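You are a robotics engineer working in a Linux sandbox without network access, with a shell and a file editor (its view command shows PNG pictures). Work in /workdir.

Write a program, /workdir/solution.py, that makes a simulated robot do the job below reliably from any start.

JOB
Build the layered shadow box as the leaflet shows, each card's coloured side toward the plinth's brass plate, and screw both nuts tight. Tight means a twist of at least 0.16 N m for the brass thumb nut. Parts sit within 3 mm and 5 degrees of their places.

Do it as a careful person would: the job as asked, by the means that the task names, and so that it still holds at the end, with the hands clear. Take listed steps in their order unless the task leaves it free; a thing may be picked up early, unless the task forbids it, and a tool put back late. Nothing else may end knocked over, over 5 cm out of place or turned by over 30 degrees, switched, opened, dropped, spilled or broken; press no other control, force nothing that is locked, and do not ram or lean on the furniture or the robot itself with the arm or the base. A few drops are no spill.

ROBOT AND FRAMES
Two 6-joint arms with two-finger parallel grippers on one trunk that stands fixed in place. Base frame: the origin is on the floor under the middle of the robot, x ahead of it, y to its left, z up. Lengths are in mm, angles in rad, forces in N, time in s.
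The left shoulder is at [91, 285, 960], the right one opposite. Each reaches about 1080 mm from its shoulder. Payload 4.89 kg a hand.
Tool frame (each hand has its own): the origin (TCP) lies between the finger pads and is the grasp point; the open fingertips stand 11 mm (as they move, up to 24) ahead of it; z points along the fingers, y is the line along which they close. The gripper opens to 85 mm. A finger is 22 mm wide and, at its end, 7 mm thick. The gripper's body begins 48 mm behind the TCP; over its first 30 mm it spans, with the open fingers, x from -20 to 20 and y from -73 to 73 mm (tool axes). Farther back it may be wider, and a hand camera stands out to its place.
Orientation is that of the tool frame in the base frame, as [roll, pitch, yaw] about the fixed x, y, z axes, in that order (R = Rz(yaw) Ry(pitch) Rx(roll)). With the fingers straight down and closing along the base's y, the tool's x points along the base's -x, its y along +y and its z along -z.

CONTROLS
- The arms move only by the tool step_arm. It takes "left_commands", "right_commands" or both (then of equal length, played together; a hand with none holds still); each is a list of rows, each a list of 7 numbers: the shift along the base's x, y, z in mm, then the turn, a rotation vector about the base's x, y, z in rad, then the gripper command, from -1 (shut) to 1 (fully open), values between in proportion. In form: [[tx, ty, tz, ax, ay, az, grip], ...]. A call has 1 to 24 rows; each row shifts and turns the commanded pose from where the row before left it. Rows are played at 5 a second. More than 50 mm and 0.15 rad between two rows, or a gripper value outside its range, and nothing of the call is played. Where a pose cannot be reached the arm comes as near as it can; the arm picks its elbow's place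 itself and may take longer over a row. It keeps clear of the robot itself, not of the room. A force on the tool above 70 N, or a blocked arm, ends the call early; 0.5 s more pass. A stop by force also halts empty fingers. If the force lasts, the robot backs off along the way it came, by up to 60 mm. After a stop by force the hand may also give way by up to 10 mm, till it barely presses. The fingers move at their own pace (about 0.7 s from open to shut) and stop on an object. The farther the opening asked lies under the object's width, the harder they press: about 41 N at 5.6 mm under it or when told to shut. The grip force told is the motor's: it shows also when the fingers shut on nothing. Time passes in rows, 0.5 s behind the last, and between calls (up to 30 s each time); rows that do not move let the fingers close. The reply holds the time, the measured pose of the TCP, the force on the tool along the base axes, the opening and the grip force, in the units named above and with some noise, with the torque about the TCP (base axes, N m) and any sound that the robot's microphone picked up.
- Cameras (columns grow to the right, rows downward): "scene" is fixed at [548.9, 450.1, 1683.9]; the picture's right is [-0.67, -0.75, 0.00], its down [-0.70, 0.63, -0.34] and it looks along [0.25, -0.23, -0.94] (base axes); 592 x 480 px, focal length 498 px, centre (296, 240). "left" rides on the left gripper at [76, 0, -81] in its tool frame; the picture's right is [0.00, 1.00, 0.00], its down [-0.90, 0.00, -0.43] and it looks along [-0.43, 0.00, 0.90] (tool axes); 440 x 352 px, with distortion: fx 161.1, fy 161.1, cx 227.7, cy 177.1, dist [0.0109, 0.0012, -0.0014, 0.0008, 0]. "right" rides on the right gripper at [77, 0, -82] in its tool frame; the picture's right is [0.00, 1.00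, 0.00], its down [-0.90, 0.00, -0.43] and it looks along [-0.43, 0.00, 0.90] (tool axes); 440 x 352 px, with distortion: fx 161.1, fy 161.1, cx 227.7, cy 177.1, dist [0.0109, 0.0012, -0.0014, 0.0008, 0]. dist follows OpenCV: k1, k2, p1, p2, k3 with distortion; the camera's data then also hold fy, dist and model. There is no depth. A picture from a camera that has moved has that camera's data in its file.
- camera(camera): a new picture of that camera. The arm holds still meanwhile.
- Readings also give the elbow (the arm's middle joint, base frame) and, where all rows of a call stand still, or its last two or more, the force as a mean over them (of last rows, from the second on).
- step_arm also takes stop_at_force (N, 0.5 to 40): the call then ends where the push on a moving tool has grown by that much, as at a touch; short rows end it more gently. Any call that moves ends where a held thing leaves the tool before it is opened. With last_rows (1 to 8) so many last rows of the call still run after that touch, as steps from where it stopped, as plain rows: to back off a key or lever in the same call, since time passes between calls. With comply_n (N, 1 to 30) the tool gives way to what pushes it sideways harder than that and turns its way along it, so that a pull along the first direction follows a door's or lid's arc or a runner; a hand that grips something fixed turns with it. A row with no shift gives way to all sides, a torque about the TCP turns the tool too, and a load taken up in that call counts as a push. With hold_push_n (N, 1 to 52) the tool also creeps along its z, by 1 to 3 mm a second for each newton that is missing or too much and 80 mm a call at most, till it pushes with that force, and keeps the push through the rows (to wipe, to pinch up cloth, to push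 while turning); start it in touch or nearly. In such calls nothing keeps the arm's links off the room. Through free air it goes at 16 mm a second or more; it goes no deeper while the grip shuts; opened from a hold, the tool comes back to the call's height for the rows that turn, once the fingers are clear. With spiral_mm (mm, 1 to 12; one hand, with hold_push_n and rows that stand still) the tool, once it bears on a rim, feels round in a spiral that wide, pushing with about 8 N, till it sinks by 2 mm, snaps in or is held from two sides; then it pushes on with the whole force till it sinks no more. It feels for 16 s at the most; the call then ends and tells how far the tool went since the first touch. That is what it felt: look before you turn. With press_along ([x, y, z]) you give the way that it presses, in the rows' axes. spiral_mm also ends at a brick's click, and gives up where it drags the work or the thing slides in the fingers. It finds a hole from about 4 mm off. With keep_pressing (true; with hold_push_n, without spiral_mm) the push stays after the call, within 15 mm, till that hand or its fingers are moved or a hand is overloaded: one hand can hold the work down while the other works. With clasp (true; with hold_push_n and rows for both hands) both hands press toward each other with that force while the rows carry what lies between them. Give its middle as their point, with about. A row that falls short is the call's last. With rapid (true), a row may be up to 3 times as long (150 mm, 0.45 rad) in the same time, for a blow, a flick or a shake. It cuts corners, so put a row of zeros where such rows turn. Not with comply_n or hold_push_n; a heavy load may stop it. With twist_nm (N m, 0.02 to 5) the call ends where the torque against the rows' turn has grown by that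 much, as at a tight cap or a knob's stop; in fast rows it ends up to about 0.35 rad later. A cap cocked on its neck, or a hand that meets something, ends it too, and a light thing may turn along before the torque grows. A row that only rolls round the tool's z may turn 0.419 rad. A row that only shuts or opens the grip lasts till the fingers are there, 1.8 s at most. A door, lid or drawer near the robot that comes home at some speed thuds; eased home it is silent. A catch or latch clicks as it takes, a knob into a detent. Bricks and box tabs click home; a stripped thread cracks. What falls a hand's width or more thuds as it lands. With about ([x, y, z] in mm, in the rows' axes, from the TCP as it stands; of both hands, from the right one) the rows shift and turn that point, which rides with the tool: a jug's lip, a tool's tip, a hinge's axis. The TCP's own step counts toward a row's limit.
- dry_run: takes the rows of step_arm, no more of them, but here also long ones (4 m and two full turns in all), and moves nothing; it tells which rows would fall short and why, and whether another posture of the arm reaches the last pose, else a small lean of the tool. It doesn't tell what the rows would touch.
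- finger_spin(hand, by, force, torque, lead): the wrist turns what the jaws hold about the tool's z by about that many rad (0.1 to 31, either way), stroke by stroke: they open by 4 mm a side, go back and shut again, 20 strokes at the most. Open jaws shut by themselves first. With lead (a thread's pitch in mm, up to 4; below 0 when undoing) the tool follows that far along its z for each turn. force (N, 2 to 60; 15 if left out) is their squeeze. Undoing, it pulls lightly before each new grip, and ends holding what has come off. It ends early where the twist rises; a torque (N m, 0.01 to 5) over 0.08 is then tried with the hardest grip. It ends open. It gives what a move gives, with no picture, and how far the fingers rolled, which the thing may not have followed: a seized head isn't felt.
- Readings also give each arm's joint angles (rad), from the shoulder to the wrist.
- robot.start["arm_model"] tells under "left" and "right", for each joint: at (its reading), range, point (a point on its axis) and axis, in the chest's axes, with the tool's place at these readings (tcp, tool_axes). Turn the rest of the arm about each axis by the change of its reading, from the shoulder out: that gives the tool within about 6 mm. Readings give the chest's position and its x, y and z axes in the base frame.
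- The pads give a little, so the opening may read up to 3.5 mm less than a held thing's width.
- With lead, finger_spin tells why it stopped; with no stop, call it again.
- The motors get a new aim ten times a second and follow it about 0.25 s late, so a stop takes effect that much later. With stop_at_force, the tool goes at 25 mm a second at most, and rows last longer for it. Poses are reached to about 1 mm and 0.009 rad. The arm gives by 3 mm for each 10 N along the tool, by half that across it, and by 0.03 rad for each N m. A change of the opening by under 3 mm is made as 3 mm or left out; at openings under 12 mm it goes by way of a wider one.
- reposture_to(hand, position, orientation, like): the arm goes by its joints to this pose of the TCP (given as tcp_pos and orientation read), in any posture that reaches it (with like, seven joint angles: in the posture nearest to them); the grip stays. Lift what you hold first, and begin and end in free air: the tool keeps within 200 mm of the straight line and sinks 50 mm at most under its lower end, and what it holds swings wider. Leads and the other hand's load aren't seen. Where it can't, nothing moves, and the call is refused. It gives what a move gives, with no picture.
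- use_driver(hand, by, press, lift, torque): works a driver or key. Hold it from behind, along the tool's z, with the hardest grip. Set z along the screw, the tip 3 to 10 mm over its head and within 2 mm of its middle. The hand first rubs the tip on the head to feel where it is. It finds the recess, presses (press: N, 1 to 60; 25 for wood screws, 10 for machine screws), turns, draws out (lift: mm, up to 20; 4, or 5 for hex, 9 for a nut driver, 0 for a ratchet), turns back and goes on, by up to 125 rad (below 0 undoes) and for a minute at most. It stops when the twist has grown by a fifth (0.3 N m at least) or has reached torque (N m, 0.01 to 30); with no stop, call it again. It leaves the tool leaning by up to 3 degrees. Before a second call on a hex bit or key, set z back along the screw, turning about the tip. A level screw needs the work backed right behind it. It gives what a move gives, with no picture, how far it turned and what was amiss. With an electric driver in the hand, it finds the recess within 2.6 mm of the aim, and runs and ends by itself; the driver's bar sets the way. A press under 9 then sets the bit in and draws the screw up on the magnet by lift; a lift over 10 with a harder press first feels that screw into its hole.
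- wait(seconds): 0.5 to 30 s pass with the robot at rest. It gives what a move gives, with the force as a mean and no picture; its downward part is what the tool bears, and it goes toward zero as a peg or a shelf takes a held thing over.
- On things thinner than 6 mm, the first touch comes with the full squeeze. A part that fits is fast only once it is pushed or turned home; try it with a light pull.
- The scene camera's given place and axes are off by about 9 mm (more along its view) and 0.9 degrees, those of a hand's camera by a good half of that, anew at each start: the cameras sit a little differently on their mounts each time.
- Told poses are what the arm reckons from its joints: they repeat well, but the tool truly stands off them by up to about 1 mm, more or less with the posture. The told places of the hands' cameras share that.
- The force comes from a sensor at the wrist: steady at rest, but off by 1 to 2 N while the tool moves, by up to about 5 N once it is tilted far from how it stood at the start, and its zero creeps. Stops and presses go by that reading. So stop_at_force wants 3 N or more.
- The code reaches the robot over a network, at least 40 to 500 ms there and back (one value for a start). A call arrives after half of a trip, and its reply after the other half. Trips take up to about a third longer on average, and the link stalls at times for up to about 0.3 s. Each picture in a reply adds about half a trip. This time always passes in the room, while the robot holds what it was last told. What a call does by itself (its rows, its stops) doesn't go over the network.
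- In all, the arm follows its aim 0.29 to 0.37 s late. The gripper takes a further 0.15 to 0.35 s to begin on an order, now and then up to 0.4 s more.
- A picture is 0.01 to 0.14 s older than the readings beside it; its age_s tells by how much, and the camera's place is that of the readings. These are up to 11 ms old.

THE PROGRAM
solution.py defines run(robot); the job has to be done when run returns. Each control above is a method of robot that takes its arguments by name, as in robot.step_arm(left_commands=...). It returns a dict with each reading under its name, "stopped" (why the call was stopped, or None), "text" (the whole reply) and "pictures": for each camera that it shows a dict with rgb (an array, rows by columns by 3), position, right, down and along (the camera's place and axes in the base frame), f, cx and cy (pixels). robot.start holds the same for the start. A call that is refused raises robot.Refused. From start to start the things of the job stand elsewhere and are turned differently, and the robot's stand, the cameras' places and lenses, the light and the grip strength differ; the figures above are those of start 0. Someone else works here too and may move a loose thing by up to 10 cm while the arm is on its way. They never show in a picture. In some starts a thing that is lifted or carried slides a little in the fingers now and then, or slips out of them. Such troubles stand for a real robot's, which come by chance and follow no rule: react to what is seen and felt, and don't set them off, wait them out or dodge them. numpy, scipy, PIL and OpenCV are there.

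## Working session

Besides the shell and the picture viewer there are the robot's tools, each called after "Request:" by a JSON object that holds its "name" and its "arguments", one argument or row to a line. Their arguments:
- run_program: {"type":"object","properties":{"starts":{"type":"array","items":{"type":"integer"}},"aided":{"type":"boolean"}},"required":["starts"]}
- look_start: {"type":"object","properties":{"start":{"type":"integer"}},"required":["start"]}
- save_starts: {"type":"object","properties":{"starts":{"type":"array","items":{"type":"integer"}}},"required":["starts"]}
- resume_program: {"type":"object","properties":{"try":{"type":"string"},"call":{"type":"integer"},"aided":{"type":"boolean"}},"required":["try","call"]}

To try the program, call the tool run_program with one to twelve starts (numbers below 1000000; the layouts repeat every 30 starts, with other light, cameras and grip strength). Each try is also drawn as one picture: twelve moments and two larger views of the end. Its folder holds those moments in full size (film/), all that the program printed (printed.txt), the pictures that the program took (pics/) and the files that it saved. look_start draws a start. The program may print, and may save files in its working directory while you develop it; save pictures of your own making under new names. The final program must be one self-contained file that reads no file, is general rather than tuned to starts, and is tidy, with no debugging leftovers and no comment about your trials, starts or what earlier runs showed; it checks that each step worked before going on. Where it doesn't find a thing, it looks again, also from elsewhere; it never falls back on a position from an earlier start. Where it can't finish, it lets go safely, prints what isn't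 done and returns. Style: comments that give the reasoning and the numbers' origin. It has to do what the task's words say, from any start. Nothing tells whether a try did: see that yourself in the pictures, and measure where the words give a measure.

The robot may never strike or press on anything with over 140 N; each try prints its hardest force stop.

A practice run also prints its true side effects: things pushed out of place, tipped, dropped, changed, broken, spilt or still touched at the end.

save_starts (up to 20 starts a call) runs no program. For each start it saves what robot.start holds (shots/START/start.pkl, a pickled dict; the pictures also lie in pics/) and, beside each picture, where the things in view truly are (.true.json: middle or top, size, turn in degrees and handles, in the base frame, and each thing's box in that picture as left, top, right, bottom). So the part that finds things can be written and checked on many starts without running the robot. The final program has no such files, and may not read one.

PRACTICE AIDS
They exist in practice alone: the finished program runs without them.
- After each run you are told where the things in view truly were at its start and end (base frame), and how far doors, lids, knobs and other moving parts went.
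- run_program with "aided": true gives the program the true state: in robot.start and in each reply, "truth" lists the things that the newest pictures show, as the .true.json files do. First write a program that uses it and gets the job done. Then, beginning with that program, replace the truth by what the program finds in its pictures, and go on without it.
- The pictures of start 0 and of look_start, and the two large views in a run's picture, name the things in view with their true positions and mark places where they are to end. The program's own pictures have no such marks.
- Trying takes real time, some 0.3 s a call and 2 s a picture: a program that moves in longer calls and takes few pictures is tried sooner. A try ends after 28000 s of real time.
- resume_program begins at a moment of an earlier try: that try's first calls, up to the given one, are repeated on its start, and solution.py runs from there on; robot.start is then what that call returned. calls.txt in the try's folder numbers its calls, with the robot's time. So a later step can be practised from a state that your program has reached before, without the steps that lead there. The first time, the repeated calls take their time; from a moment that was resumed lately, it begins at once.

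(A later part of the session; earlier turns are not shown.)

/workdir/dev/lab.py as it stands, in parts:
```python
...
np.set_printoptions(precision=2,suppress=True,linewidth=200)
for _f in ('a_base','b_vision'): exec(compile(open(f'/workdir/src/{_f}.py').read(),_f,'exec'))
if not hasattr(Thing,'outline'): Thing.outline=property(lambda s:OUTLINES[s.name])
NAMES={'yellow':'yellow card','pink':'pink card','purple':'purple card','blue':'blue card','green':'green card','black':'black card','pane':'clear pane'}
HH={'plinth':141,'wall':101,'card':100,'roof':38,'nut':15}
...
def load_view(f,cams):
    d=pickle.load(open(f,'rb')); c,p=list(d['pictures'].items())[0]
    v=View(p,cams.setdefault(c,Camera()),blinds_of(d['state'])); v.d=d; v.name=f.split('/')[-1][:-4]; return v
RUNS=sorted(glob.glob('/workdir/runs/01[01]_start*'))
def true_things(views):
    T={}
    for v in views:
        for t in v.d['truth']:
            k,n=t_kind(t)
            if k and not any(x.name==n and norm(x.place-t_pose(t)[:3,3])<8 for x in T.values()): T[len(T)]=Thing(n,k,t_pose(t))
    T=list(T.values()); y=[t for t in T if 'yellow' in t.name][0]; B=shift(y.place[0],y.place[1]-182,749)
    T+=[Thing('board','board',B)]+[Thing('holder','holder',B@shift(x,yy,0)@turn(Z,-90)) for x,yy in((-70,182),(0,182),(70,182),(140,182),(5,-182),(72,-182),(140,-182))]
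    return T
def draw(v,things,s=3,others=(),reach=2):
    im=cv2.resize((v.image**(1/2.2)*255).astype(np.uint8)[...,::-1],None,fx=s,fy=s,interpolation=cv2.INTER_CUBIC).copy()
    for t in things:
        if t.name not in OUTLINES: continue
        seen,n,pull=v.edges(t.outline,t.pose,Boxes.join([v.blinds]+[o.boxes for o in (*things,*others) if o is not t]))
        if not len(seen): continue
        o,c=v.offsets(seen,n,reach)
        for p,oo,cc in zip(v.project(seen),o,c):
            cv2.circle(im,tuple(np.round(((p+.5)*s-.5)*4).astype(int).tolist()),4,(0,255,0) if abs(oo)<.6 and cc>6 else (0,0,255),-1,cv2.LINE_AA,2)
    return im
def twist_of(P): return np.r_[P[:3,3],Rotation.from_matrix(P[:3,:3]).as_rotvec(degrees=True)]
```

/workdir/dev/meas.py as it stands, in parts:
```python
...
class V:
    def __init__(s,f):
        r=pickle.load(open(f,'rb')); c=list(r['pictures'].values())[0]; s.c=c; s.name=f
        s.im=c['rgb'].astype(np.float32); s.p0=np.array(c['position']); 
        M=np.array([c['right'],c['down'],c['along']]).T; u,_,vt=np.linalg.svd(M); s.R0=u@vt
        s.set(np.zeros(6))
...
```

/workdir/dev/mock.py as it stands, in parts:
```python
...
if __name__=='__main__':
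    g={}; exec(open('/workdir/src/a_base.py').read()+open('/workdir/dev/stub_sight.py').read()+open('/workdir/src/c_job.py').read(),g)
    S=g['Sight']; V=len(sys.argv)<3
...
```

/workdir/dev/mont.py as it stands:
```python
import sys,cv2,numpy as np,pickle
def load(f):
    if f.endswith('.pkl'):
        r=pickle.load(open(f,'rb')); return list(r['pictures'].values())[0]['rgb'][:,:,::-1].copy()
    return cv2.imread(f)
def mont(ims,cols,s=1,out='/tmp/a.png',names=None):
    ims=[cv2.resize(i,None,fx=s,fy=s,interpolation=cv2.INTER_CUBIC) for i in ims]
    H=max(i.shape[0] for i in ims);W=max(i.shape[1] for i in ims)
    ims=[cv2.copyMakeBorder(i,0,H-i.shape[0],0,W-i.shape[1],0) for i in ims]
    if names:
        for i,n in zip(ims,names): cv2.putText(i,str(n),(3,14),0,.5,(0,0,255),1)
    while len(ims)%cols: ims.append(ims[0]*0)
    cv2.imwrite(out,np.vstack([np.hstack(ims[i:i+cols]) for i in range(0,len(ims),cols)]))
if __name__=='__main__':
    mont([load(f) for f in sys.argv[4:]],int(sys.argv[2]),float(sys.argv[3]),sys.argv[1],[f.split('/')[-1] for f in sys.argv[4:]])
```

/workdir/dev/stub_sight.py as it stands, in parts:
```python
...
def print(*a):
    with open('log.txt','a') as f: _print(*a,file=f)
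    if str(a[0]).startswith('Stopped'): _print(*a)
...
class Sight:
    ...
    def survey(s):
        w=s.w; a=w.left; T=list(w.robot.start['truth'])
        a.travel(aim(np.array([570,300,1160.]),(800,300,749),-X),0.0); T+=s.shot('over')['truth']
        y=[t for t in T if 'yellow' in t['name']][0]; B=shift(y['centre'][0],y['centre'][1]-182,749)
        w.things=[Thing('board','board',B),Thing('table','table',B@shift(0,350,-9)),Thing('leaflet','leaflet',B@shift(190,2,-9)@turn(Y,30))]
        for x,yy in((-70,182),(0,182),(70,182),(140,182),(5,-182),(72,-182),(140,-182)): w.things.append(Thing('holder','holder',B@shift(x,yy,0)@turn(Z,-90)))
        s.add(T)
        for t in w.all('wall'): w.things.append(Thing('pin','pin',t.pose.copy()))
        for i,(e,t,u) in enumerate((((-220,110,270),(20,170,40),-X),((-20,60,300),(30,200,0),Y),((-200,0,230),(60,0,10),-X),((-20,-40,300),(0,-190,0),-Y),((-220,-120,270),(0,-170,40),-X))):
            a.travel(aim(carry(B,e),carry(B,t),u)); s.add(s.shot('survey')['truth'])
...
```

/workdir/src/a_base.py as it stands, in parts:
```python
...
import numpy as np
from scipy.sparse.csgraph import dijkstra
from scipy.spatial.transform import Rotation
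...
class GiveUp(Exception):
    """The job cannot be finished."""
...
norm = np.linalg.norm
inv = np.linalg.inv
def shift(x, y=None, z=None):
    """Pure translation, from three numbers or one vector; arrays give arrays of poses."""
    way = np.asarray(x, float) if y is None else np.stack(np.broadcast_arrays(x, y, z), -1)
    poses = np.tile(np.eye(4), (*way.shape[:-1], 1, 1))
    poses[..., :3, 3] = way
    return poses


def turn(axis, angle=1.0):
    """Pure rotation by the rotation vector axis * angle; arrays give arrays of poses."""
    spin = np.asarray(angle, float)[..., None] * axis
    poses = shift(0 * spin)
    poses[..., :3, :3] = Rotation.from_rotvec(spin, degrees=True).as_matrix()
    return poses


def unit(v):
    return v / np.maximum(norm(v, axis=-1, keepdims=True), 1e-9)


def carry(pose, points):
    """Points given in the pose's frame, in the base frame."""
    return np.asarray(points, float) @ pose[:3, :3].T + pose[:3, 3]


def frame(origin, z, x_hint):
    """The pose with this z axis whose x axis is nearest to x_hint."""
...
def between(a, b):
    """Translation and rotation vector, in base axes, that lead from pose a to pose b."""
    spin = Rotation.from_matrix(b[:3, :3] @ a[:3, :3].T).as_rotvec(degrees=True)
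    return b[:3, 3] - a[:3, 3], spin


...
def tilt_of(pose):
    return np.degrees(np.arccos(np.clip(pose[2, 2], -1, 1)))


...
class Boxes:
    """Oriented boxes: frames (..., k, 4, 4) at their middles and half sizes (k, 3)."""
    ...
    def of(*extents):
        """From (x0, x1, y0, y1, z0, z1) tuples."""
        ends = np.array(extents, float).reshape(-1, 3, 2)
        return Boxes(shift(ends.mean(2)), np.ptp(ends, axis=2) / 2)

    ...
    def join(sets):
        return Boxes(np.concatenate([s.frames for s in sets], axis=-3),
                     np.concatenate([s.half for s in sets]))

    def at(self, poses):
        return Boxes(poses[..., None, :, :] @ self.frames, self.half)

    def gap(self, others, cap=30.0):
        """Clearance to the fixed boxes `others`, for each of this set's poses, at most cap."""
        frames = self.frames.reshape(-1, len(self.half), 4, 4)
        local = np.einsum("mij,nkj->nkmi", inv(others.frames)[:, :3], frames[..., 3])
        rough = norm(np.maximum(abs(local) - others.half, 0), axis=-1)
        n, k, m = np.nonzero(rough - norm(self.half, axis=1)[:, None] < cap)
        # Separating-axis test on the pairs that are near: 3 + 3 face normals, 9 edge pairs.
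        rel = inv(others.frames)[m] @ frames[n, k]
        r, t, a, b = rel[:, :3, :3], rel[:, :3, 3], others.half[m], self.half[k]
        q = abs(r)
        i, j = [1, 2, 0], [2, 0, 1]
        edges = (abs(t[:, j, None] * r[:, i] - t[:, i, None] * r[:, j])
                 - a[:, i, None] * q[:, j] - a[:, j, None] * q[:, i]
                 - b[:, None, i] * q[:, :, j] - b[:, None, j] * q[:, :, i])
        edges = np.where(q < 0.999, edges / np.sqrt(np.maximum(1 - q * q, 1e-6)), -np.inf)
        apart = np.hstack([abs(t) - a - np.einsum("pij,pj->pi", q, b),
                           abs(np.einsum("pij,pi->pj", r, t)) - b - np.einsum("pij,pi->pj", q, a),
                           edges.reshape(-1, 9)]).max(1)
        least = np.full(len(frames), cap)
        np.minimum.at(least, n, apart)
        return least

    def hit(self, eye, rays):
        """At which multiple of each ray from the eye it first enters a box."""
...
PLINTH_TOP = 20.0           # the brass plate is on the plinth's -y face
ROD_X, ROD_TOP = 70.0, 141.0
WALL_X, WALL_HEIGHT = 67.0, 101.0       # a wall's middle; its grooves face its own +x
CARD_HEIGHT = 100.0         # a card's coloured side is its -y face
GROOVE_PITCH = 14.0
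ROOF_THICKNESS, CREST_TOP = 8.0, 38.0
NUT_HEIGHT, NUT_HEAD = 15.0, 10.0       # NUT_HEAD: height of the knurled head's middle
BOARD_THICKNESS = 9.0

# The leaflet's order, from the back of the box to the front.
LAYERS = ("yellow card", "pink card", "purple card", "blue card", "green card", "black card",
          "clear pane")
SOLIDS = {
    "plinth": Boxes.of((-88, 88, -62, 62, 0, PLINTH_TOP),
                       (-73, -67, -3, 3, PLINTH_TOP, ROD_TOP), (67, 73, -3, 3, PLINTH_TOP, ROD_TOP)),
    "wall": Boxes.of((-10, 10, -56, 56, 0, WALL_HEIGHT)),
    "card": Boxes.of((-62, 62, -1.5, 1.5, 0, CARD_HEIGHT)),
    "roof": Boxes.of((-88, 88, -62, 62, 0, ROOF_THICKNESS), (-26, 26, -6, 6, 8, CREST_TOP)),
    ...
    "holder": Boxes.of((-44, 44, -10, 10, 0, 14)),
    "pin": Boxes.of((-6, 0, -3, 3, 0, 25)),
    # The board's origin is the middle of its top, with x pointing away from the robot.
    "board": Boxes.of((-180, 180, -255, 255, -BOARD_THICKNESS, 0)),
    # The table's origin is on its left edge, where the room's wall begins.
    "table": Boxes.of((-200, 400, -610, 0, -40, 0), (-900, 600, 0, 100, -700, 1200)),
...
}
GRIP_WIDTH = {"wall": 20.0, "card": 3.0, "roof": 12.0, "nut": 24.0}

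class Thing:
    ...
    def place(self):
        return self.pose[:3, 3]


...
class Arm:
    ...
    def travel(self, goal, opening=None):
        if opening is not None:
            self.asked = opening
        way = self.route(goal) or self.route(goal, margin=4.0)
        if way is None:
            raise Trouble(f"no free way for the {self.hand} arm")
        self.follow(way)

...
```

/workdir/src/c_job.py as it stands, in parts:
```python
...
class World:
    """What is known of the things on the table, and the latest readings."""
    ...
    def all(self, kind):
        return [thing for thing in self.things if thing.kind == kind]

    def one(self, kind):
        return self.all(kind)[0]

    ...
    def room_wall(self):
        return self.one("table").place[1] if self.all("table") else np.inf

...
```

```bash
cd /workdir && cat > src/b_vision.py <<'E'


# ------------------------------------------------------------------------------- how things look

# Colours as they show when lit from above, as shares of the cream board's colour.
PAINTS = {
    "board": (1.0, 1.0, 1.0), "table": (0.72, 0.57, 0.44), "holder": (0.77, 0.63, 0.51),
    "wall": (0.95, 0.86, 0.72), "walnut": (0.50, 0.40, 0.35), "brass": (0.79, 0.63, 0.29),
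    "steel": (0.80, 0.81, 0.87), "paper": (1.05, 1.07, 1.13), "card's back": (0.78, 0.75, 0.75),
    "yellow card": (1.12, 0.99, 0.68), "pink card": (0.97, 0.62, 0.76),
    "purple card": (0.54, 0.41, 0.72), "blue card": (0.34, 0.52, 0.87),
    "green card": (0.27, 0.50, 0.37), "black card": (0.24, 0.25, 0.28),
    "clear pane": (0.88, 0.94, 0.98),
}


def likeness(colours, paints, shade, leeway=0.25):
    """From 0 to 1, how well colours pass for these paints under about this much light."""
    lit = np.maximum((colours * paints).sum(-1) / (paints * paints).sum(-1), 0.01)
    hue = norm(colours - lit[..., None] * paints, axis=-1) / (0.015 + 0.03 * colours.mean(-1))
    return 1 / (1 + hue ** 4 / 4 + (np.log(lit / shade) / leeway) ** 4 / 16)


class Outline:
    """Points along a thing's edges, each with the two faces that meet there.

    point and tangent are (n, 3). normal, span and paint are (n, 2, 3): for each face, the way
    out of it, the way across it to its other side, and its colour.
    """

    def __init__(self, *arrays):
        self.arrays = arrays
        self.point, self.tangent, self.normal, self.span, self.paint = arrays

    def __getitem__(self, index):
        return Outline(*(array[index] for array in self.arrays))

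    def __add__(self, other):
        return Outline(*map(np.concatenate, zip(self.arrays, other.arrays)))

    def top(self):
        return self[self.point[:, 2] == self.point[:, 2].max()]


def prism(corners, bottom, top, paint, rim, step=5.0, hole=False):
    """Outline of an upright prism on corners given anticlockwise; its ends are rim wide."""
    corners = np.c_[corners, np.zeros(len(corners))][::-1 if hole else 1]
    sides = np.roll(corners, -1, 0) - corners
    outward = np.cross(unit(sides), Z)
    rows = []

    def line(start, way, normals, spans):
        count = max(1, round(norm(way) / step))
        rows.extend((start + (k + 0.5) / count * way, unit(way), normals, spans, [PAINTS[paint]] * 2)
                    for k in range(count))

    for k, (corner, side, out) in enumerate(zip(corners, sides, outward)):
        for level, up in ((top, Z), (bottom, -Z)):
            line(corner + level * Z, side, (up, out), (-rim * out, (bottom - top) * up))
        if np.cross(sides[k - 1], side)[2] > 0:
            line(corner + bottom * Z, (top - bottom) * Z, (outward[k - 1], out), (-sides[k - 1], side))
    return Outline(*map(np.array, zip(*rows)))


def oblong(x0, x1, y0, y1):
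    return [(x0, y0), (x1, y0), (x1, y1), (x0, y1)]


def circle(radius, x=0.0, count=8):
    angles = np.arange(count) * 2 * np.pi / count
    return np.c_[x + radius * np.cos(angles), radius * np.sin(angles)]


def wall_outline():
    """Of the grooves, only their flared mouths in the top are seen from all sides."""
    teeth = [(x, y + aside) for y in GROOVE_PITCH * np.arange(-3, 4)
             for x, aside in ((10, -4), (4, -4), (4, 4), (10, 4))]
    comb = prism([(-10, 56), (-10, -56), (10, -56), *teeth, (10, 56)], 0, WALL_HEIGHT, "wall", 14)
    block = prism(oblong(-10, 10, -56, 56), 0, WALL_HEIGHT, "wall", 14, 7)
    bore = prism(circle(3.5, -3), 0, WALL_HEIGHT, "wall", 7, hole=True)
    return block[block.point[:, 2] < WALL_HEIGHT] + comb.top() + bore.top()


def card_outline(name):
    """The rim and the front are coloured; the bars around a window are 10 mm wide."""
    card = prism(oblong(-62, 62, -1.5, 1.5), 0, CARD_HEIGHT, name, 3)
    card.span *= np.minimum(1, 10 / norm(card.span, axis=2, keepdims=True))
    if name != "clear pane":
        card.paint[card.normal[..., 1] > 0.5] = PAINTS["card's back"]
    return card


OUTLINES = {
    "board": prism(oblong(-180, 180, -255, 255), -99, 0, "board", 50, 12).top(),
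    "table": prism(oblong(-200, 400, -280, 340), -99, 0, "table", 20, 15).top(),
    "leaflet": prism(oblong(0, 297, -210, 210), -99, 0, "paper", 8, 15).top(),
    "holder": prism(oblong(-44, 44, -10, 10), 0, 14, "holder", 8, 8).top(),
    "pin": prism(circle(2.5, -3, 4), 0, 20, "holder", 2, 10),
    "plinth": (prism(oblong(-88, 88, -62, 62), 0, PLINTH_TOP, "walnut", 50)
               + prism(circle(2.5, -ROD_X, 4), PLINTH_TOP, ROD_TOP, "steel", 2, 20)
               + prism(circle(2.5, ROD_X, 4), PLINTH_TOP, ROD_TOP, "steel", 2, 20)),
    "wall": wall_outline(),
    "roof": (prism(oblong(-88, 88, -62, 62), 0, ROOF_THICKNESS, "walnut", 14)
             + prism(oblong(-50, 50, 9, 48), 0, ROOF_THICKNESS, "walnut", 14, hole=True)
             + prism(oblong(-50, 50, -48, -9), 0, ROOF_THICKNESS, "walnut", 14, hole=True)),
    "nut": (prism(circle(12, count=16), 5, NUT_HEIGHT, "brass", 9) + prism(circle(6), 0, 5, "brass", 3)
            + prism(circle(3), 5, NUT_HEIGHT, "brass", 9, hole=True).top()),
    **{name: card_outline(name) for name in LAYERS},
}


# ------------------------------------------------------------------------------- pictures


class Camera:
    """What all pictures of one camera share: how it truly sits, and its colour cast."""

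    def __init__(self):
        self.pose = np.eye(4)       # in the frame of the camera as it is told
        self.white = np.array([0.68, 0.65, 0.58])       # the board's colour in its pictures


class View:
    """One picture, freed of lens distortion, with the boxes of what the arms put in its way."""

    def __init__(self, picture, camera, blinds):
        self.camera, self.blinds = camera, blinds
        self.told = frame(picture["position"], picture["along"], picture["right"])
        self.focal, self.middle = picture["f"], np.array([picture["cx"], picture["cy"]])
        self.size = np.array(picture["rgb"].shape[1::-1])
        lens, ideal = (np.array([[self.focal, 0, picture["cx"]], [0, fy, picture["cy"]], [0, 0, 1]])
                       for fy in (picture["fy"], self.focal))
        maps = cv2.initUndistortRectifyMap(lens, np.array(picture["dist"], float), None, ideal,
                                           tuple(self.size), cv2.CV_32FC1)
        # Blur spreads light, so edges stay in place only once the picture's gamma is undone.
        light = (picture["rgb"].astype(np.float32) / 255) ** 2.2
        self.light = cv2.remap(light, *maps, cv2.INTER_CUBIC).clip(0, 1)
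        self.smooth = cv2.GaussianBlur(self.light ** (1 / 2.2), (0, 0), 0.6)

    @property
    def pose(self):
        return self.told @ self.camera.pose

    def project(self, seen):
        """Pixels of points given in the camera's frame."""
        return self.middle + self.focal * seen[..., :2] / np.maximum(seen[..., 2:], 1.0)

    def colours(self, pixels):
        column, row = np.clip(np.rint(pixels).astype(int), 0, self.size - 1).T
        return self.smooth[row, column] / self.camera.white

    def shows(self, seen, blinds):
        """Which of these points are in the picture and behind none of the boxes."""
        pixels = self.project(seen)
        inside = (seen[:, 2] > 25) & ((pixels > 15) & (pixels < self.size - 15)).all(1)
        cells, index = np.unique(np.rint(pixels[inside] / 1.5) @ (1.0, 1024.0), return_inverse=True)
        rays = (1.5 * np.c_[cells % 1024, cells // 1024] - self.middle) / self.focal
        boxes = Boxes.join([self.blinds, blinds])
        boxes.half += 1.0
        depth = boxes.hit(self.pose[:3, 3], np.c_[rays, 0 * cells + 1] @ self.pose[:3, :3].T)
        inside[inside] = depth[index] > seen[inside, 2] - 7
        return inside

    def edges(self, outline, poses, blinds):
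        """The outline's points that make clear edges in this picture, for an array of poses.

        For each it gives the index of its pose and of its point, its place in the camera's
        frame, its pull (how many pixels a step along each camera axis moves it across its
        edge), and for both its faces how far they reach across that edge (0 if turned away).
        """
        rel = inv(self.pose) @ poses
        eye = inv(rel)[:, None, :3, 3]
        sight = outline.point - eye
        facing = np.einsum("nki,hni->hnk", outline.normal, sight) < 0
        pose, point = np.nonzero(facing.any(2))
        sight, facing, spin = sight[pose, point], facing[pose, point], rel[pose, :3, :3]
        plane = np.cross(sight, outline.tangent[point])
        seen, pull = (np.einsum("pij,pj->pi", spin, v) for v in (sight, plane))
        scale = self.focal / np.maximum(seen[:, 2:] * norm(pull[:, :2], axis=1, keepdims=True), 1e-6)
        wide = np.einsum("pki,pi->pk", outline.span[point], plane * scale) * facing
        # An edge must not point at the camera, and a crease is blurred into the next edge
        # unless both its faces are some pixels wide.
        good = norm(plane, axis=1) > 0.25 * norm(sight, axis=1)
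        good &= ~facing.all(1) | (abs(wide).min(1) > 3.5)
        good[good] = self.shows(seen[good], blinds)
        return pose[good], point[good], seen[good], (pull * scale)[good], wide[good]

    def offsets(self, seen, pull, reach):
        """How many pixels across its edge each point is from the picture's edge, and that
        edge's contrast in grey levels per pixel, which is 0 where none is within reach."""
        steps = np.arange(-reach - 1, reach + 1.1, 0.5)
        across = unit(pull[:, None, :2])
        line = self.project(seen)[:, None] + steps[:, None] * across
        profile = sum(cv2.remap(self.light, (line + k * across[..., ::-1] * (1, -1)).astype(np.float32),
                                None, cv2.INTER_CUBIC) for k in (-1, 0, 1)) / 3
        slope = norm(profile[:, 2:] - profile[:, :-2], axis=2)
        before, here, after = slope[:, :-2], slope[:, 1:-1], slope[:, 2:]
        places = steps[2:-2] + 0.25 * (before - after) / np.minimum(before + after - 2 * here, -1e-9)
        peaks = np.where((here >= before) & (here >= after), here, 0.0)
        peaks *= 116 / np.sqrt(profile[:, 2:-2].mean(2).clip(0.01))
        best = np.argmax(np.sqrt(peaks) * np.exp(-0.5 * (steps[2:-2] / reach) ** 2), axis=1)
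        rows = np.arange(len(best))
        return np.clip(places[rows, best], -reach - 1, reach + 1), peaks[rows, best]


# ------------------------------------------------------------------------------- matching


def evidence(views, outline, poses, blinds):
    """For each pose, the sum of what speaks for it, and the number of points in sight.

    A point counts 1 if its faces have their colours and there is contrast across its edge.
    """
    total, count = np.zeros((2, len(poses)))
    for view in views:
        pose, point, seen, pull, wide = view.edges(outline, poses, blinds)
        pixels, across = view.project(seen), unit(pull[:, :2])
        contrast = norm(view.colours(pixels + 1.8 * across) - view.colours(pixels - 1.8 * across), axis=1)
        # The light comes from above: an upright face gets 0.62 of what a level one gets.
        up = np.einsum("pki,pi->pk", outline.normal[point], poses[pose, 2, :3]).clip(0, 1)
        match = sum((wide[:, k] != 0) * likeness(
            view.colours(pixels + np.clip(wide[:, k, None] / 2, -2.5, 2.5) * across),
            outline.paint[point, k], 0.62 + 0.38 * up[:, k]) for k in (0, 1))
        match /= np.maximum((wide != 0).sum(1), 1)
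        edge = np.clip(contrast / 0.15, 0, 1)
        total += np.bincount(pose, 0.3 * match + 0.1 * edge + 0.6 * match * edge, len(poses))
        count += np.bincount(pose, minlength=len(poses))
    return total, count


def merit_of(views, outline, poses, blinds):
    """Evidence beyond what chance gives, so that a pose gains nothing by hiding."""
    total, count = evidence(views, outline, poses, blinds)
    return total - 0.25 * count


def nudge(twist):
    """Poses for shifts along, and turns about, a frame's own axes."""
    return shift(twist[..., :3]) @ turn(twist[..., 3:])


def climb(views, outline, poses, slack, blinds, dice):
    """Improve each pose by random steps, first as large as the slack and then ever smaller."""
    middle = shift(outline.point.mean(0))
    for size in (1.0, 0.8, 0.6, 0.45, 0.3, 0.2, 0.15, 0.1):
        twists = size * dice.normal(size=(len(poses), max(24, 300 // len(poses)), 6)) * slack
        twists *= dice.random(twists.shape) < 0.6
        twists[:, 0] = 0
        tries = poses[:, None] @ middle @ nudge(twists.reshape(-1, 6)).reshape(len(poses), -1, 4, 4)
        tries = tries @ inv(middle)
        merit = merit_of(views, outline, tries.reshape(-1, 4, 4), blinds).reshape(len(poses), -1)
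        poses = tries[np.arange(len(poses)), merit.argmax(1)]
    return poses[np.argsort(-merit.max(1))]


def lever(points, pull):
    """How far small shifts and turns of a frame move points in it across their edges."""
    return np.hstack([pull, np.radians(np.cross(points, pull))])


def fit(views, things, loose, scenery, reaches=(3, 2, 1.5, 1.5)):
    """Move cameras and things until the things' edges lie on the pictures' edges.

    loose maps each tuple of cameras or things that may move as one to its slack: how far it is
    likely to be off along and about the first one's axes. scenery is all that may be in the
    way. Each round of weighted least squares looks for edges within its reach, in pixels.
    """
    slack = np.concatenate([np.array(amounts, float) for amounts in loose.values()])
    begun = {member: member.pose for group in loose for member in group}
    state = np.zeros(len(slack))
    for reach in reaches:
        parts = []
        for view, thing in itertools.product(views, things):
            blinds = Boxes.join([other.boxes for other in scenery if other is not thing])
            seen, pull = view.edges(OUTLINES[thing.name], thing.pose[None], blinds)[2:4]
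            rows = np.zeros((len(seen), len(loose), 6))
            for k, group in enumerate(loose):
                if view.camera in group:
                    rows[:, k] = -lever(seen, pull)
                elif thing in group:
                    back = inv(group[0].pose) @ view.pose
                    rows[:, k] = lever(carry(back, seen), pull @ back[:3, :3].T)
            if len(seen):
                parts.append((rows.reshape(len(seen), -1) * slack, *view.offsets(seen, pull, reach)))
        if not parts:
            return
        matrix, offsets, contrasts = map(np.concatenate, zip(*parts))
        step = np.zeros(len(state))
        for _ in range(6):
            miss = (offsets - matrix @ step) / (0.25 * reach)
            weight = np.clip(contrasts / 20 - 0.2, 0, 1) / (1 + miss ** 2)
            normal = matrix.T @ (weight[:, None] * matrix) + np.eye(len(state))
            step = np.linalg.solve(normal, matrix.T @ (weight * offsets) - state)
        state += step
        for member, pose in begun.items():
            member.pose = pose
        for group, twist in zip(loose, (state * slack).reshape(-1, 6)):
            move = begun[group[0]] @ nudge(twist) @ inv(begun[group[0]])
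            for member in group:
                member.pose = move @ member.pose
E
python - <<'E'
s=open('/workdir/src/a_base.py').read()
old=s[s.index('''    # The table's origin is on its left edge'''):s.index('GRIP_WIDTH =')]
new='''    # The table's origin lies under the board's; the room's wall runs along its left edge.
    "table": Boxes.of((-200, 400, -280, 340, -40, 0), (-900, 600, ROOM_WALL, 450, -700, 1200)),
    # The leaflet's origin is the middle of its lower edge; x runs up its leaning face.
    "leaflet": Boxes.of((0, 305, -210, 210, -10, 0)),
}
'''
s=s.replace(old,new).replace("BOARD_THICKNESS = 9.0\n","BOARD_THICKNESS = 9.0\nROOM_WALL = 350.0           # from the middle of the board's place on the table\n").replace("(-6, 0, -3, 3, 0, 25)","(-6, 0, -3, 3, 0, 21)")
open('/workdir/src/a_base.py','w').write(s)
s=open('/workdir/src/c_job.py').read()
s=s.replace('return self.one("table").place[1] if','return self.one("table").place[1] + ROOM_WALL if')
open('/workdir/src/c_job.py','w').write(s)
s=open('/workdir/dev/stub_sight.py').read()
s=s.replace("B@shift(0,350,-9)","B@shift(0,0,-9)").replace("B@shift(190,2,-9)@turn(Y,30)","B@shift(188.5,0,-9)@turn(Y,-60)")
open('/workdir/dev/stub_sight.py','w').write(s)
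s=open('/workdir/dev/lab.py').read()
old=s[s.index('def draw('):s.index('def twist_of')]
new='''def draw(v,things,s=3,others=(),reach=2):
    im=cv2.resize((v.light**(1/2.2)*255).astype(np.uint8)[...,::-1],None,fx=s,fy=s,interpolation=cv2.INTER_CUBIC).copy()
    for t in things:
        seen,pull=v.edges(OUTLINES[t.name],t.pose[None],Boxes.join([v.blinds]+[o.boxes for o in (*things,*others) if o is not t]))[2:4]
        if not len(seen): continue
        o,c=v.offsets(seen,pull,reach)
        for p,oo,cc in zip(v.project(seen),o,c):
            cv2.circle(im,tuple(np.round(((p+.5)*s-.5)*4).astype(int).tolist()),4,(0,255,0) if abs(oo)<.6 and cc>6 else (0,0,255),-1,cv2.LINE_AA,2)
    return im
'''
s=s.replace(old,new).replace("    return T\n","    return T+[Thing('table','table',B@shift(0,0,-9)),Thing('leaflet','leaflet',B@shift(188.5,0,-9)@turn(Y,-60))]\n")
open('/workdir/dev/lab.py','w').write(s)
E
cat > /tmp/t6.py <<'E'
exec(open('/workdir/dev/lab.py').read())
cal=pickle.load(open('/tmp/cal.pkl','rb')); E={}; dice=np.random.default_rng(0)
for r in RUNS:
    cams={}; V=[load_view(f,cams) for f in sorted(glob.glob(r+'/00[0-5]*.pkl'))]; T=true_things(V); cams['left'].pose=cal[r]
    B=[t for t in T if t.kind=='board'][0]; pts=carry(B.pose,np.c_[dice.uniform(-170,170,3000),dice.uniform(-245,245,3000),np.zeros(3000)]); bl=Boxes.join([t.boxes for t in T if t is not B]); cs=[]
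    for v in V:
        seen=carry(inv(v.pose),pts); cs.append(v.colours(v.project(seen[v.shows(seen,bl)])))
    cams['left'].white=cams['left'].white*np.percentile(np.concatenate(cs),65,axis=0); print(cams['left'].white,end='')
    for x in T:
        bl=Boxes.join([t.boxes for t in T if t is not x]); t0=time.time()
        P=np.array([x.pose]+[shift(*dice.uniform(-100,100,2),0)@x.pose@turn(Z,dice.uniform(0,360)) for _ in range(200)]); P=P[(norm(P[:,:3,3]-x.place,axis=1)>25)|(np.arange(201)==0)]
        tot,n=evidence(V,OUTLINES[x.name],P,bl); k=1+np.argmax((tot-.25*n)[1:])
        E.setdefault(x.name,[]).append([tot[0]/max(n[0],1),n[0],tot[k]/max(n[k],1),np.median(tot[1:]/np.maximum(n[1:],1)),time.time()-t0])
print()
for k,e in E.items(): print(f'{k:12s}','min',np.min(e,0),'mean',np.mean(e,0),'max',np.max(e,0))
E
python /tmp/t6.py
```

```text
[0.63 0.61 0.56][0.57 0.55 0.49][0.66 0.63 0.58][0.61 0.59 0.53][0.58 0.53 0.47][0.62 0.58 0.51][0.58 0.55 0.5 ][0.64 0.61 0.54][0.66 0.62 0.55][0.69 0.68 0.64][0.67 0.62 0.55][0.61 0.58 0.51][0.65 0.62 0.56][0.68 0.64 0.58]
plinth       min [  0.56 874.     0.32   0.22   0.39] mean [  0.59 909.07   0.36   0.23   0.45] max [  0.68 926.     0.42   0.24   0.49]
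wall         min [  0.55 420.     0.33   0.16   0.21] mean [  0.61 460.75   0.38   0.18   0.27] max [  0.69 512.     0.44   0.21   0.31]
yellow card  min [  0.35 285.     0.29   0.15   0.2 ] mean [  0.38 292.21   0.33   0.16   0.25] max [  0.42 297.     0.38   0.16   0.27]
pink card    min [  0.28 301.     0.24   0.13   0.2 ] mean [  0.33 305.5    0.31   0.14   0.25] max [  0.38 308.     0.39   0.14   0.27]
purple card  min [  0.2  272.     0.22   0.1    0.17] mean [  0.24 279.29   0.26   0.11   0.21] max [  0.27 301.     0.29   0.12   0.24]
blue card    min [  0.17 254.     0.19   0.08   0.18] mean [  0.21 266.07   0.22   0.09   0.22] max [  0.27 290.     0.28   0.1    0.24]
green card   min [  0.13 296.     0.2    0.09   0.19] mean [  0.17 301.5    0.26   0.1    0.23] max [  0.21 309.     0.3    0.11   0.25]
black card   min [  0.27 264.     0.2    0.09   0.21] mean [  0.35 280.64   0.24   0.09   0.25] max [  0.44 299.     0.35   0.1    0.27]
clear pane   min [  0.5  289.     0.39   0.26   0.2 ] mean [  0.54 302.93   0.43   0.27   0.24] max [  0.57 314.     0.49   0.28   0.27]
roof         min [  0.55 989.     0.24   0.16   0.46] mean [   0.57 1073.93    0.3     0.17    0.54] max [   0.6  1146.      0.38    0.19    0.6 ]
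nut          min [0.   0.   0.   0.02 0.08] mean [ 0.43 83.21  0.1   0.05  0.1 ] max [  0.64 157.     0.48   0.07   0.13]
board        min [  0.85 199.     0.49   0.37   0.35] mean [  0.9  240.36   0.61   0.39   0.38] max [  0.92 258.     0.67   0.42   0.4 ]
holder       min [0.11 1.   0.32 0.1  0.05] mean [0.66 9.82 0.51 0.16 0.07] max [ 0.98 27.    0.8   0.25  0.08]
table        min [  0.26 204.     0.28   0.09   0.34] mean [  0.56 239.93   0.36   0.1    0.38] max [  0.68 262.     0.47   0.12   0.41]
leaflet      min [ 0.63 83.    0.5   0.41  0.28] mean [  0.75 105.79   0.6    0.44   0.32] max [  0.83 135.     0.7    0.46   0.35]
```

```bash
cd /workdir && python - <<'E'
s=open('/workdir/src/b_vision.py').read()
s=s.replace('''    point and tangent are (n, 3). normal, span and paint are (n, 2, 3): for each face, the way
    out of it, the way across it to its other side, and its colour.
''','''    point and tangent are (n, 3). normal and span are (n, 2, 3): for each face, the way out of
    it and the way across it. paint is (n, 2, 3): the thing's colour, and that of its +y side.
''')
s=s.replace('''        card.paint[card.normal[..., 1] > 0.5] = PAINTS["card's back"]''','''        card.paint[:, 1] = PAINTS["card's back"]''')
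s=s.replace('''edge), and for both its faces how far they reach across that edge (0 if turned away).
''','''edge), and for both its faces how many pixels they span and whether they face the camera.
''').replace('''plane * scale) * facing
''','''plane * scale)
''').replace('''(pull * scale)[good], wide[good]
''','''(pull * scale)[good], wide[good], facing[good]

    def faces(self, outline, poses, blinds):
        """For each point on a clear edge: the index of its pose, the colour just inside it, the
        paint and the share of light that belong there, and the contrast across the edge."""
        pose, point, seen, pull, wide, facing = self.edges(outline, poses, blinds)
        pixels, across = self.project(seen), unit(pull[:, :2])
        contrast = norm(self.colours(pixels + 1.8 * across) - self.colours(pixels - 1.8 * across), axis=1)
        # Past a narrow face one sees the face opposite to the hidden one.
        face = np.arange(len(pose)), np.argmax(np.minimum(abs(wide), 4) + 0.1 * facing, axis=1)
        normal = outline.normal[point][face] * np.where(facing[face], 1, -1)[:, None]
        colour = self.colours(pixels + np.clip(wide[face] / 2, -2.5, 2.5)[:, None] * across)
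        # The light comes from above: an upright face gets 0.62 of what a level one gets.
        shade = 0.62 + 0.38 * (normal * poses[pose, 2, :3]).sum(1).clip(0, 1)
        return pose, colour, outline.paint[point, (normal[:, 1] > 0.5).astype(int)], shade, contrast
''')
old=s[s.index("        pose, point, seen, pull, wide = view.edges"):s.index("        total += np.bincount")]
s=s.replace(old,'''        pose, colour, paint, shade, contrast = view.faces(outline, poses, blinds)
        match, edge = likeness(colour, paint, shade), np.clip(contrast / 0.15, 0, 1)
''').replace("A point counts 1 if its faces have their colours and","A point counts 1 if the colour inside it is right and")
open('/workdir/src/b_vision.py','w').write(s)
s=open('/tmp/t6.py').read()
old=s[s.index("    B=[t for"):s.index("    for x in T:")]
s=s.replace(old,'''    B=[t for t in T if t.kind=='board'][0]; bl=Boxes.join([t.boxes for t in T if t is not B])
    cams['left'].white=cams['left'].white*np.percentile(np.concatenate([v.faces(OUTLINES['board'],B.pose[None],bl)[1] for v in V]),65,axis=0); print(cams['left'].white,end='')
''')
open('/tmp/t6.py','w').write(s)
E
python /tmp/t6.py
```

```text
[0.7  0.68 0.63][0.64 0.61 0.55][0.75 0.71 0.65][0.68 0.66 0.6 ][0.65 0.59 0.53][0.71 0.66 0.59][0.64 0.6  0.55][0.68 0.65 0.58][0.74 0.69 0.61][0.78 0.77 0.73][0.76 0.71 0.63][0.68 0.65 0.56][0.73 0.7  0.63][0.76 0.72 0.65]
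plinth       min [  0.62 874.     0.36   0.24   0.44] mean [  0.66 909.07   0.39   0.26   0.46] max [  0.72 926.     0.42   0.27   0.49]
wall         min [  0.57 420.     0.32   0.16   0.26] mean [  0.66 460.75   0.39   0.17   0.29] max [  0.75 512.     0.51   0.19   0.31]
yellow card  min [  0.69 285.     0.28   0.15   0.25] mean [  0.74 292.21   0.35   0.17   0.26] max [  0.79 297.     0.43   0.17   0.27]
pink card    min [  0.59 301.     0.33   0.15   0.24] mean [  0.67 305.5    0.38   0.16   0.26] max [  0.72 308.     0.43   0.18   0.28]
purple card  min [  0.49 272.     0.35   0.11   0.21] mean [  0.62 279.29   0.39   0.13   0.22] max [  0.71 301.     0.46   0.14   0.23]
blue card    min [  0.34 254.     0.31   0.1    0.22] mean [  0.54 266.07   0.37   0.11   0.23] max [  0.68 290.     0.44   0.12   0.23]
green card   min [  0.43 296.     0.3    0.1    0.23] mean [  0.55 301.5    0.34   0.11   0.24] max [  0.63 309.     0.38   0.13   0.25]
black card   min [  0.45 264.     0.23   0.09   0.25] mean [  0.62 280.64   0.28   0.1    0.26] max [  0.72 299.     0.32   0.11   0.27]
clear pane   min [  0.5  289.     0.39   0.27   0.23] mean [  0.53 302.93   0.42   0.28   0.24] max [  0.55 314.     0.46   0.3    0.25]
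roof         min [  0.65 989.     0.29   0.19   0.51] mean [   0.68 1073.93    0.32    0.2     0.56] max [   0.73 1146.      0.39    0.21    0.6 ]
nut          min [0.   0.   0.   0.02 0.09] mean [ 0.52 83.21  0.11  0.05  0.11] max [  0.82 157.     0.49   0.06   0.14]
board        min [  0.94 199.     0.51   0.34   0.38] mean [  0.97 240.36   0.57   0.35   0.4 ] max [  0.98 258.     0.65   0.37   0.43]
holder       min [0.1  1.   0.35 0.09 0.06] mean [0.64 9.82 0.5  0.16 0.07] max [ 0.98 27.    0.95  0.26  0.08]
table        min [  0.28 204.     0.29   0.09   0.37] mean [  0.6  239.93   0.38   0.1    0.39] max [  0.67 262.     0.5    0.11   0.41]
leaflet      min [ 0.58 83.    0.53  0.39  0.32] mean [  0.67 105.79   0.58   0.41   0.33] max [  0.74 135.     0.64   0.43   0.34]
```

```bash
cd /workdir && python - <<'E'
s=open('/workdir/src/b_vision.py').read()
old=s[s.index("        cells, index = np.unique"):s.index("        return inside\n")]
s=s.replace(old,'''        if blinds is not self.known:
            self.known, self.depth = blinds, np.zeros(self.size.prod())
        cells = (np.rint(pixels[inside] / 1.5) @ (1, self.size[0])).astype(int)
        new = np.unique(cells[self.depth[cells] == 0])
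        rays = (1.5 * np.c_[new % self.size[0], new // self.size[0]] - self.middle) / self.focal
        boxes = Boxes.join([self.blinds, blinds])
        boxes.half += 1.0
        self.depth[new] = boxes.hit(self.pose[:3, 3], np.c_[rays, 0 * new + 1] @ self.pose[:3, :3].T)
        inside[inside] = self.depth[cells] > seen[inside, 2] - 7
''').replace('''        self.camera, self.blinds = camera, blinds
''','''        self.camera, self.blinds = camera, blinds
        self.known = self.depth = None      # the last boxes asked about, and depths found for them
''').replace('''            + prism(circle(3), 5, NUT_HEIGHT, "brass", 9, hole=True).top()),''','''            + nut_bore[(nut_bore.normal[:, 0, 2] != 0)]),''')
s=s.replace('''    "nut": (prism(circle(12, count=16), 5, NUT_HEIGHT, "brass", 9) + prism(circle(6), 0, 5, "brass", 3)
            + nut_bore[(nut_bore.normal[:, 0, 2] != 0)]),''','''    "nut": nut_outline(),''')
s=s.replace('''def card_outline(name):''','''def nut_outline():
    """Only the hole's two mouths can be seen, and the collar's end but not its root."""
    head = prism(circle(12, count=16), 5, NUT_HEIGHT, "brass", 9)
    collar = prism(circle(6), 0, 5, "brass", 3)
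    bore = prism(circle(3), 0, NUT_HEIGHT, "brass", 6, hole=True)
    return head + collar[collar.point[:, 2] < 5] + bore[bore.normal[:, 0, 2] != 0]


def card_outline(name):''').replace('"pin": prism(circle(2.5, -3, 4), 0, 20, "holder", 2, 10),','"pin": prism(circle(2.5, 0, 4), 0, 20, "holder", 2, 10),')
open('/workdir/src/b_vision.py','w').write(s)
s=open('/workdir/src/a_base.py').read()
s=s.replace("(-6, 0, -3, 3, 0, 21)","(-3, 3, -3, 3, 0, 21)")
open('/workdir/src/a_base.py','w').write(s)
s=open('/workdir/dev/stub_sight.py').read()
s=s.replace("Thing('pin','pin',t.pose.copy())","Thing('pin','pin',t.pose@shift(-3,0,0))")
open('/workdir/dev/stub_sight.py','w').write(s)
E
cat > src/b_sight.py <<'E'


# ------------------------------------------------------------------------------- looking

# A hand's camera in the tool's frame, and how far it may sit off that (mm and degrees).
CAMERA = shift(76, 0, -81) @ frame(np.zeros(3), (-0.431, 0, 0.902), Y)
MOUNT_SLACK = (5, 5, 10, 0.6, 0.6, 0.6)

# What belongs to the board, in the board's frame: the cards' holders and the walls' pins.
HOLDERS = [(-70, 182), (0, 182), (70, 182), (140, 182), (5, -182), (72, -182), (140, -182)]
PINS = [(-68, -182), (-134, -182)]

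# Eye, target and the picture's upward direction for a first round over the board, in its
# frame. They look in from three sides, which is what tells how the camera sits.
ROUND = [((-220, 110, 270), (20, 170, 40), -X), ((-20, 60, 300), (30, 200, 0), Y),
         ((-200, 0, 230), (60, 0, 10), -X), ((-20, -40, 300), (0, -190, 0), -Y),
         ((-220, -120, 270), (0, -170, 40), -X)]

STANDING = np.array([1, 1, 0, 0, 0, 0.6])       # the ways a thing can move, in mm and degrees
LOOSE = np.array([1, 1, 1, 0.8, 0.8, 0.8])
HALF_TURNS = turn(np.vstack([0 * X, X, Y, Z]), 180)

# Share of a thing's outline that has to bear it out. Chance gives 0.1 to 0.3.
BORNE_OUT = 0.42


def aim(eye, target, up, above=15):
    """The tool pose that shows the target so many degrees over the picture's middle, where
    the fingers do not cover it."""
    ahead = unit(np.asarray(target, float) - eye)
    return frame(eye, ahead, np.cross(ahead, up)) @ turn(X, -above) @ inv(CAMERA)


class Sight:
    """Finds the things in the hands' pictures and keeps the world's poses up to date."""

    def __init__(self, world):
        self.world = world
        self.cameras = {"left": Camera(), "right": Camera()}
        self.dice = np.random.default_rng(0)

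    def look(self, hand="left"):
        world = self.world
        picture = world.robot.camera(camera=hand)["pictures"][hand]
        arms = Boxes.join([world.left.boxes(), world.right.boxes()])
        return View(picture, self.cameras[hand], Boxes(arms.frames[0], arms.half))

    def look_from(self, pose):
        arm = self.world.left
        arm.travel(pose, None if arm.load else 0.0)
        return self.look()

    def blinds(self, *without):
        return Boxes.join([Boxes.of()] + [thing.boxes for thing in self.world.things
                                          if thing not in without])

    # -- matching one thing

    def support(self, thing, views):
        """The share of the thing's outline in sight that the pictures bear out."""
        total, count = evidence(views, OUTLINES[thing.name], thing.pose[None], self.blinds(thing))
        return total[0] / max(count[0], 12)

    def refine(self, thing, views, slack, poses=None):
        """Match the thing to the pictures near its pose, or near the best of these poses."""
        outline, blinds = OUTLINES[thing.name], self.blinds(thing)
        poses = thing.pose[None] if poses is None else poses
        thing.pose = climb(views, outline, poses, slack, blinds, self.dice)[0]
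        fit(views, [thing], {(thing,): np.minimum(slack, 4)}, self.world.things, (2, 1.5, 1.5))

    def likely_places(self, thing, views, height):
        """Points up to this height over the table that show the thing's colour in most views."""
        points = carry(self.world.one("table").pose,
                       self.dice.uniform((-200, -280, 0), (400, 340, height), (500 * height, 3)))
        blinds, votes = self.blinds(thing), np.zeros(len(points))
        for view in views:
            seen = carry(inv(view.pose), points)
            shown = view.shows(seen, blinds)
            colours = view.colours(view.project(seen[shown]))
            votes[shown] += likeness(colours, OUTLINES[thing.name].paint[0, 0], 0.8) - 0.3
        best = np.argsort(-votes)[:len(points) // 100]
        return points[best[votes[best] >= 0.5 * votes.max()]]

    def search(self, thing, views, upright):
        """Look for the thing all over the table; returns whether it was found.

        Poses are drawn so that some point of the outline lies on a likely place. The best of
        them climb, and the winner is compared with its half turns, which look much like it.
        """
        outline, blinds, dice = OUTLINES[thing.name], self.blinds(thing), self.dice
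        sparse = outline[::1 + len(outline.point) // 70]
        cloud = self.likely_places(thing, views, 40 if thing.kind == "nut" else 130)
        count = 3000
        poses = turn(Z, dice.uniform(0, 360, count))
        if not upright:
            lean = np.where(dice.random(count) < 0.5, 90 * dice.integers(0, 4, count),
                            dice.uniform(0, 360, count))
            poses = poses @ turn(X, lean) @ turn(np.eye(3)[dice.integers(0, 3, count)],
                                                 90 * dice.integers(0, 4, count))
        anchors = np.einsum("nij,nj->ni", poses[:, :3, :3], dice.choice(outline.point, count))
        poses[:, :3, 3] = dice.choice(cloud, count) - anchors
        if upright:
            poses[:, 2, 3] = self.world.one("board").place[2]
        poses = poses[np.argsort(-merit_of(views, sparse, poses, blinds))[:200]]
        poses = poses[SOLIDS[thing.kind].at(poses).gap(blinds, 0.0) > -15][:20]
        if not len(poses):
            return False
        free = STANDING if upright else LOOSE * (1, 1, 1, 3, 3, 3) if thing.kind == "nut" else LOOSE
        best = climb(views, sparse, poses, 12 * free, blinds, dice)[:2]
        middle = shift(SOLIDS[thing.kind].frames[0, :3, 3])
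        turns = HALF_TURNS[::3] if upright else HALF_TURNS
        self.refine(thing, views, 4 * free,
                    (best[:, None] @ middle @ turns @ inv(middle)).reshape(-1, 4, 4))
        if not upright:
            self.set_level(thing, views)
        return self.support(thing, views) > BORNE_OUT and thing.boxes.gap(blinds, 0.0)[0] > -8

    def set_level(self, thing, views):
        """A thing that nearly stands on the board or the table does stand on it."""
        board = self.world.one("board")
        on_board = (abs(carry(inv(board.pose), thing.place)[:2]) < SOLIDS["board"].half[0, :2]).all()
        floor = (board if on_board else self.world.one("table")).place[2]
        if tilt_of(thing.pose) < (10 if thing.kind == "nut" else 2) and abs(thing.place[2] - floor) < 4:
            middle = carry(thing.pose, SOLIDS[thing.kind].frames[0, :3, 3])
            thing.pose = frame((*middle[:2], floor), Z, thing.pose[:3, 0])
            fit(views, [thing], {(thing,): 3 * STANDING}, self.world.things, (2, 1.5))

    # -- the first look round

    def find_board(self, view):
        """The board lies on a table about 740 high, somewhere before the left arm."""
        board = Thing("board", "board", None)
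        x, y, yaw = self.dice.uniform((650, 50, -20), (950, 500, 20), (3000, 3)).T
        poses = shift(x, y, 740 + BOARD_THICKNESS) @ turn(Z, yaw)
        poses = poses[np.argsort(-merit_of([view], OUTLINES["board"], poses, self.blinds()))[:12]]
        self.refine(board, [view], STANDING * (12, 12, 0, 0, 0, 4), poses)
        if self.support(board, [view]) < 0.5:
            return False
        self.world.things += [
            board, Thing("table", "table", board.pose @ shift(-BOARD_THICKNESS * Z)),
            Thing("leaflet", "leaflet", board.pose @ shift(188.5, 0, -BOARD_THICKNESS) @ turn(Y, -60)),
            *(Thing("holder", "holder", board.pose @ shift(x, y, 0) @ turn(Z, 90)) for x, y in HOLDERS),
            *(Thing("pin", "pin", board.pose @ shift(x, y, 0)) for x, y in PINS)]
        return True

    def balance(self, views):
        """Take the camera's colour cast and brightness from the lit parts of the board."""
        board = self.world.one("board")
        colours = [view.faces(OUTLINES["board"], board.pose[None], self.blinds(board))[1] for view in views]
        views[0].camera.white = views[0].camera.white * np.percentile(np.vstack(colours), 65, axis=0)

    def adjust(self, views, reaches):
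        """Fit the camera's seat and all known things to these pictures together."""
        world = self.world
        loose = {(views[0].camera,): MOUNT_SLACK,
                 tuple(world.things): (0, 0, 1, 0, 0, 0),
                 (world.one("board"), *world.all("holder"), *world.all("pin")): 8 * STANDING,
                 (world.one("table"), world.one("leaflet")): 8 * STANDING}
        for thing in world.things:
            if thing.kind in ("plinth", "roof", "wall", "card"):
                loose[thing,] = (4, 0.3, 0, 0.3, 0, 0.2) if thing.kind == "card" else 4 * STANDING
        fit(views, world.things, loose, world.things, reaches)

    def find_cards(self, views):
        """Tell which card stands in which holder, and which way it faces."""
        holders = self.world.all("holder")
        poses = np.array([[holder.pose @ half @ shift(along * X) for half in HALF_TURNS[::3]
                           for along in range(-12, 13, 4)] for holder in holders])
        cards = [Thing(name, "card", holder.pose) for name, holder in zip(LAYERS, holders)]
        self.world.things += cards
        merit = np.array([[merit_of(views, OUTLINES[name], row, blinds) for name in LAYERS]
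                          for row, blinds in zip(poses, map(self.blinds, cards))])
        for slot, layer in zip(*linear_sum_assignment(-merit.max(2))):
            cards[layer].pose = poses[slot, merit[slot, layer].argmax()]
        return cards

    def survey(self):
        world = self.world
        for y in (300, 180, 380):
            views = [self.look_from(aim(np.array([570.0, y, 1160]), (800, y, 750), -X))]
            if self.find_board(views[0]):
                break
        else:
            raise GiveUp("the board is not in sight")
        board = world.one("board").pose
        views += [self.look_from(aim(carry(board, eye), carry(board, target), up))
                  for eye, target, up in ROUND]
        self.adjust(views, (12, 10, 8, 6, 4, 3))
        self.balance(views)
        cards = self.find_cards(views)
        for kind in ("roof", "plinth", "wall", "wall", "nut", "nut"):
            thing = Thing(kind, kind, None)
            self.found = self.search(thing, views, kind != "nut")
            if self.found:
                world.things.append(thing)
            if kind == "wall":
                self.adjust(views, (3, 2, 1.5))
        self.views = views
E
sed -i 's/^from scipy.sparse.csgraph import dijkstra/from scipy.optimize import linear_sum_assignment\nfrom scipy.sparse.csgraph import dijkstra/' src/a_base.py
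sed -i "s/for _f in ('a_base','b_vision')/for _f in ('a_base','b_vision','b_sight','c_job')/" dev/lab.py
cat >> dev/lab.py <<'E'
class Replay:
    """stands in for the robot: hands out the saved pictures in order"""
    def __init__(s,files): s.files=list(files); s.start=None
    def camera(s,camera):
        d=pickle.load(open(s.files.pop(0),'rb')); s.world.readings=d['state']; s.d=d; return d
def replay_sight(files):
    rb=Replay(files); w=World(rb); rb.world=w; S=Sight(w); w.left.travel=lambda *a:None; return S
def err(x,T,up=None):
    c=[t for t in T if t.name==x.name]
    if not c: return None
    up=up or (0,0,{'card':100,'nut':10}.get(x.kind,0)); t=min(c,key=lambda t:norm(t.place-x.place))
    sp=between(t.pose,x.pose)[1]
    if x.kind=='nut': sp=np.degrees(np.cross(t.pose[:3,2],x.pose[:3,2]))+(t.pose[:3,2]@x.pose[:3,2]<0)*180
    elif x.kind in('roof','holder') or 'pane' in x.name: sp=min((between(t.pose,x.pose@h)[1] for h in HALF_TURNS[::3]),key=norm)
    return np.r_[carry(x.pose,up)-carry(t.pose,up),sp]
E
cat > /tmp/t7.py <<'E'
exec(open('/workdir/dev/lab.py').read())
cal=pickle.load(open('/tmp/cal.pkl','rb'))
for r in RUNS[int(sys.argv[1])::2]:
    fs=sorted(glob.glob(r+'/00[0-5]*.pkl')); S=replay_sight(fs); t0=time.time(); S.survey()
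    T=true_things([load_view(f,{}) for f in fs]); out=[]
    for x in S.world.things:
        if x.kind in('holder','pin'): continue
        e=err(x,T); sup=S.support(x,S.views)
        if e is None: out.append(f'{x.name} ?? {x.place} {sup:.2f}')
        elif norm(e[:3])>2 or norm(e[3:])>(1.5 if x.kind!='nut' else 5) or sup<.47: out.append(f'{x.name} {np.round(e,1)} {sup:.2f}')
    print(r[-7:],f'{time.time()-t0:.0f}s',len(S.world.things),twist_of(inv(cal[r])@S.cameras['left'].pose),out,flush=True)
E
export OMP_NUM_THREADS=1 OPENBLAS_NUM_THREADS=1; python /tmp/t7.py 0 > /tmp/o0 2>&1 & OMP_NUM_THREADS=1 python /tmp/t7.py 1 > /tmp/o1 2>&1; wait; cat /tmp/o0 /tmp/o1
```

```text
Traceback (most recent call last):
  File "/tmp/t7.py", line 4, in <module>
    fs=sorted(glob.glob(r+'/00[0-5]*.pkl')); S=replay_sight(fs); t0=time.time(); S.survey()
                                                                                 ~~~~~~~~^^
  File "b_sight", line 181, in survey
  File "b_sight", line 136, in find_board
  File "b_sight", line 69, in refine
  File "b_vision", line 291, in fit
  File "a_base", line 110, in join
ValueError: need at least one array to concatenate
Traceback (most recent call last):
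  File "/tmp/t7.py", line 4, in <module>
    fs=sorted(glob.glob(r+'/00[0-5]*.pkl')); S=replay_sight(fs); t0=time.time(); S.survey()
                                                                                 ~~~~~~~~^^
  File "b_sight", line 181, in survey
  File "b_sight", line 136, in find_board
  File "b_sight", line 69, in refine
  File "b_vision", line 291, in fit
  File "a_base", line 110, in join
ValueError: need at least one array to concatenate
```

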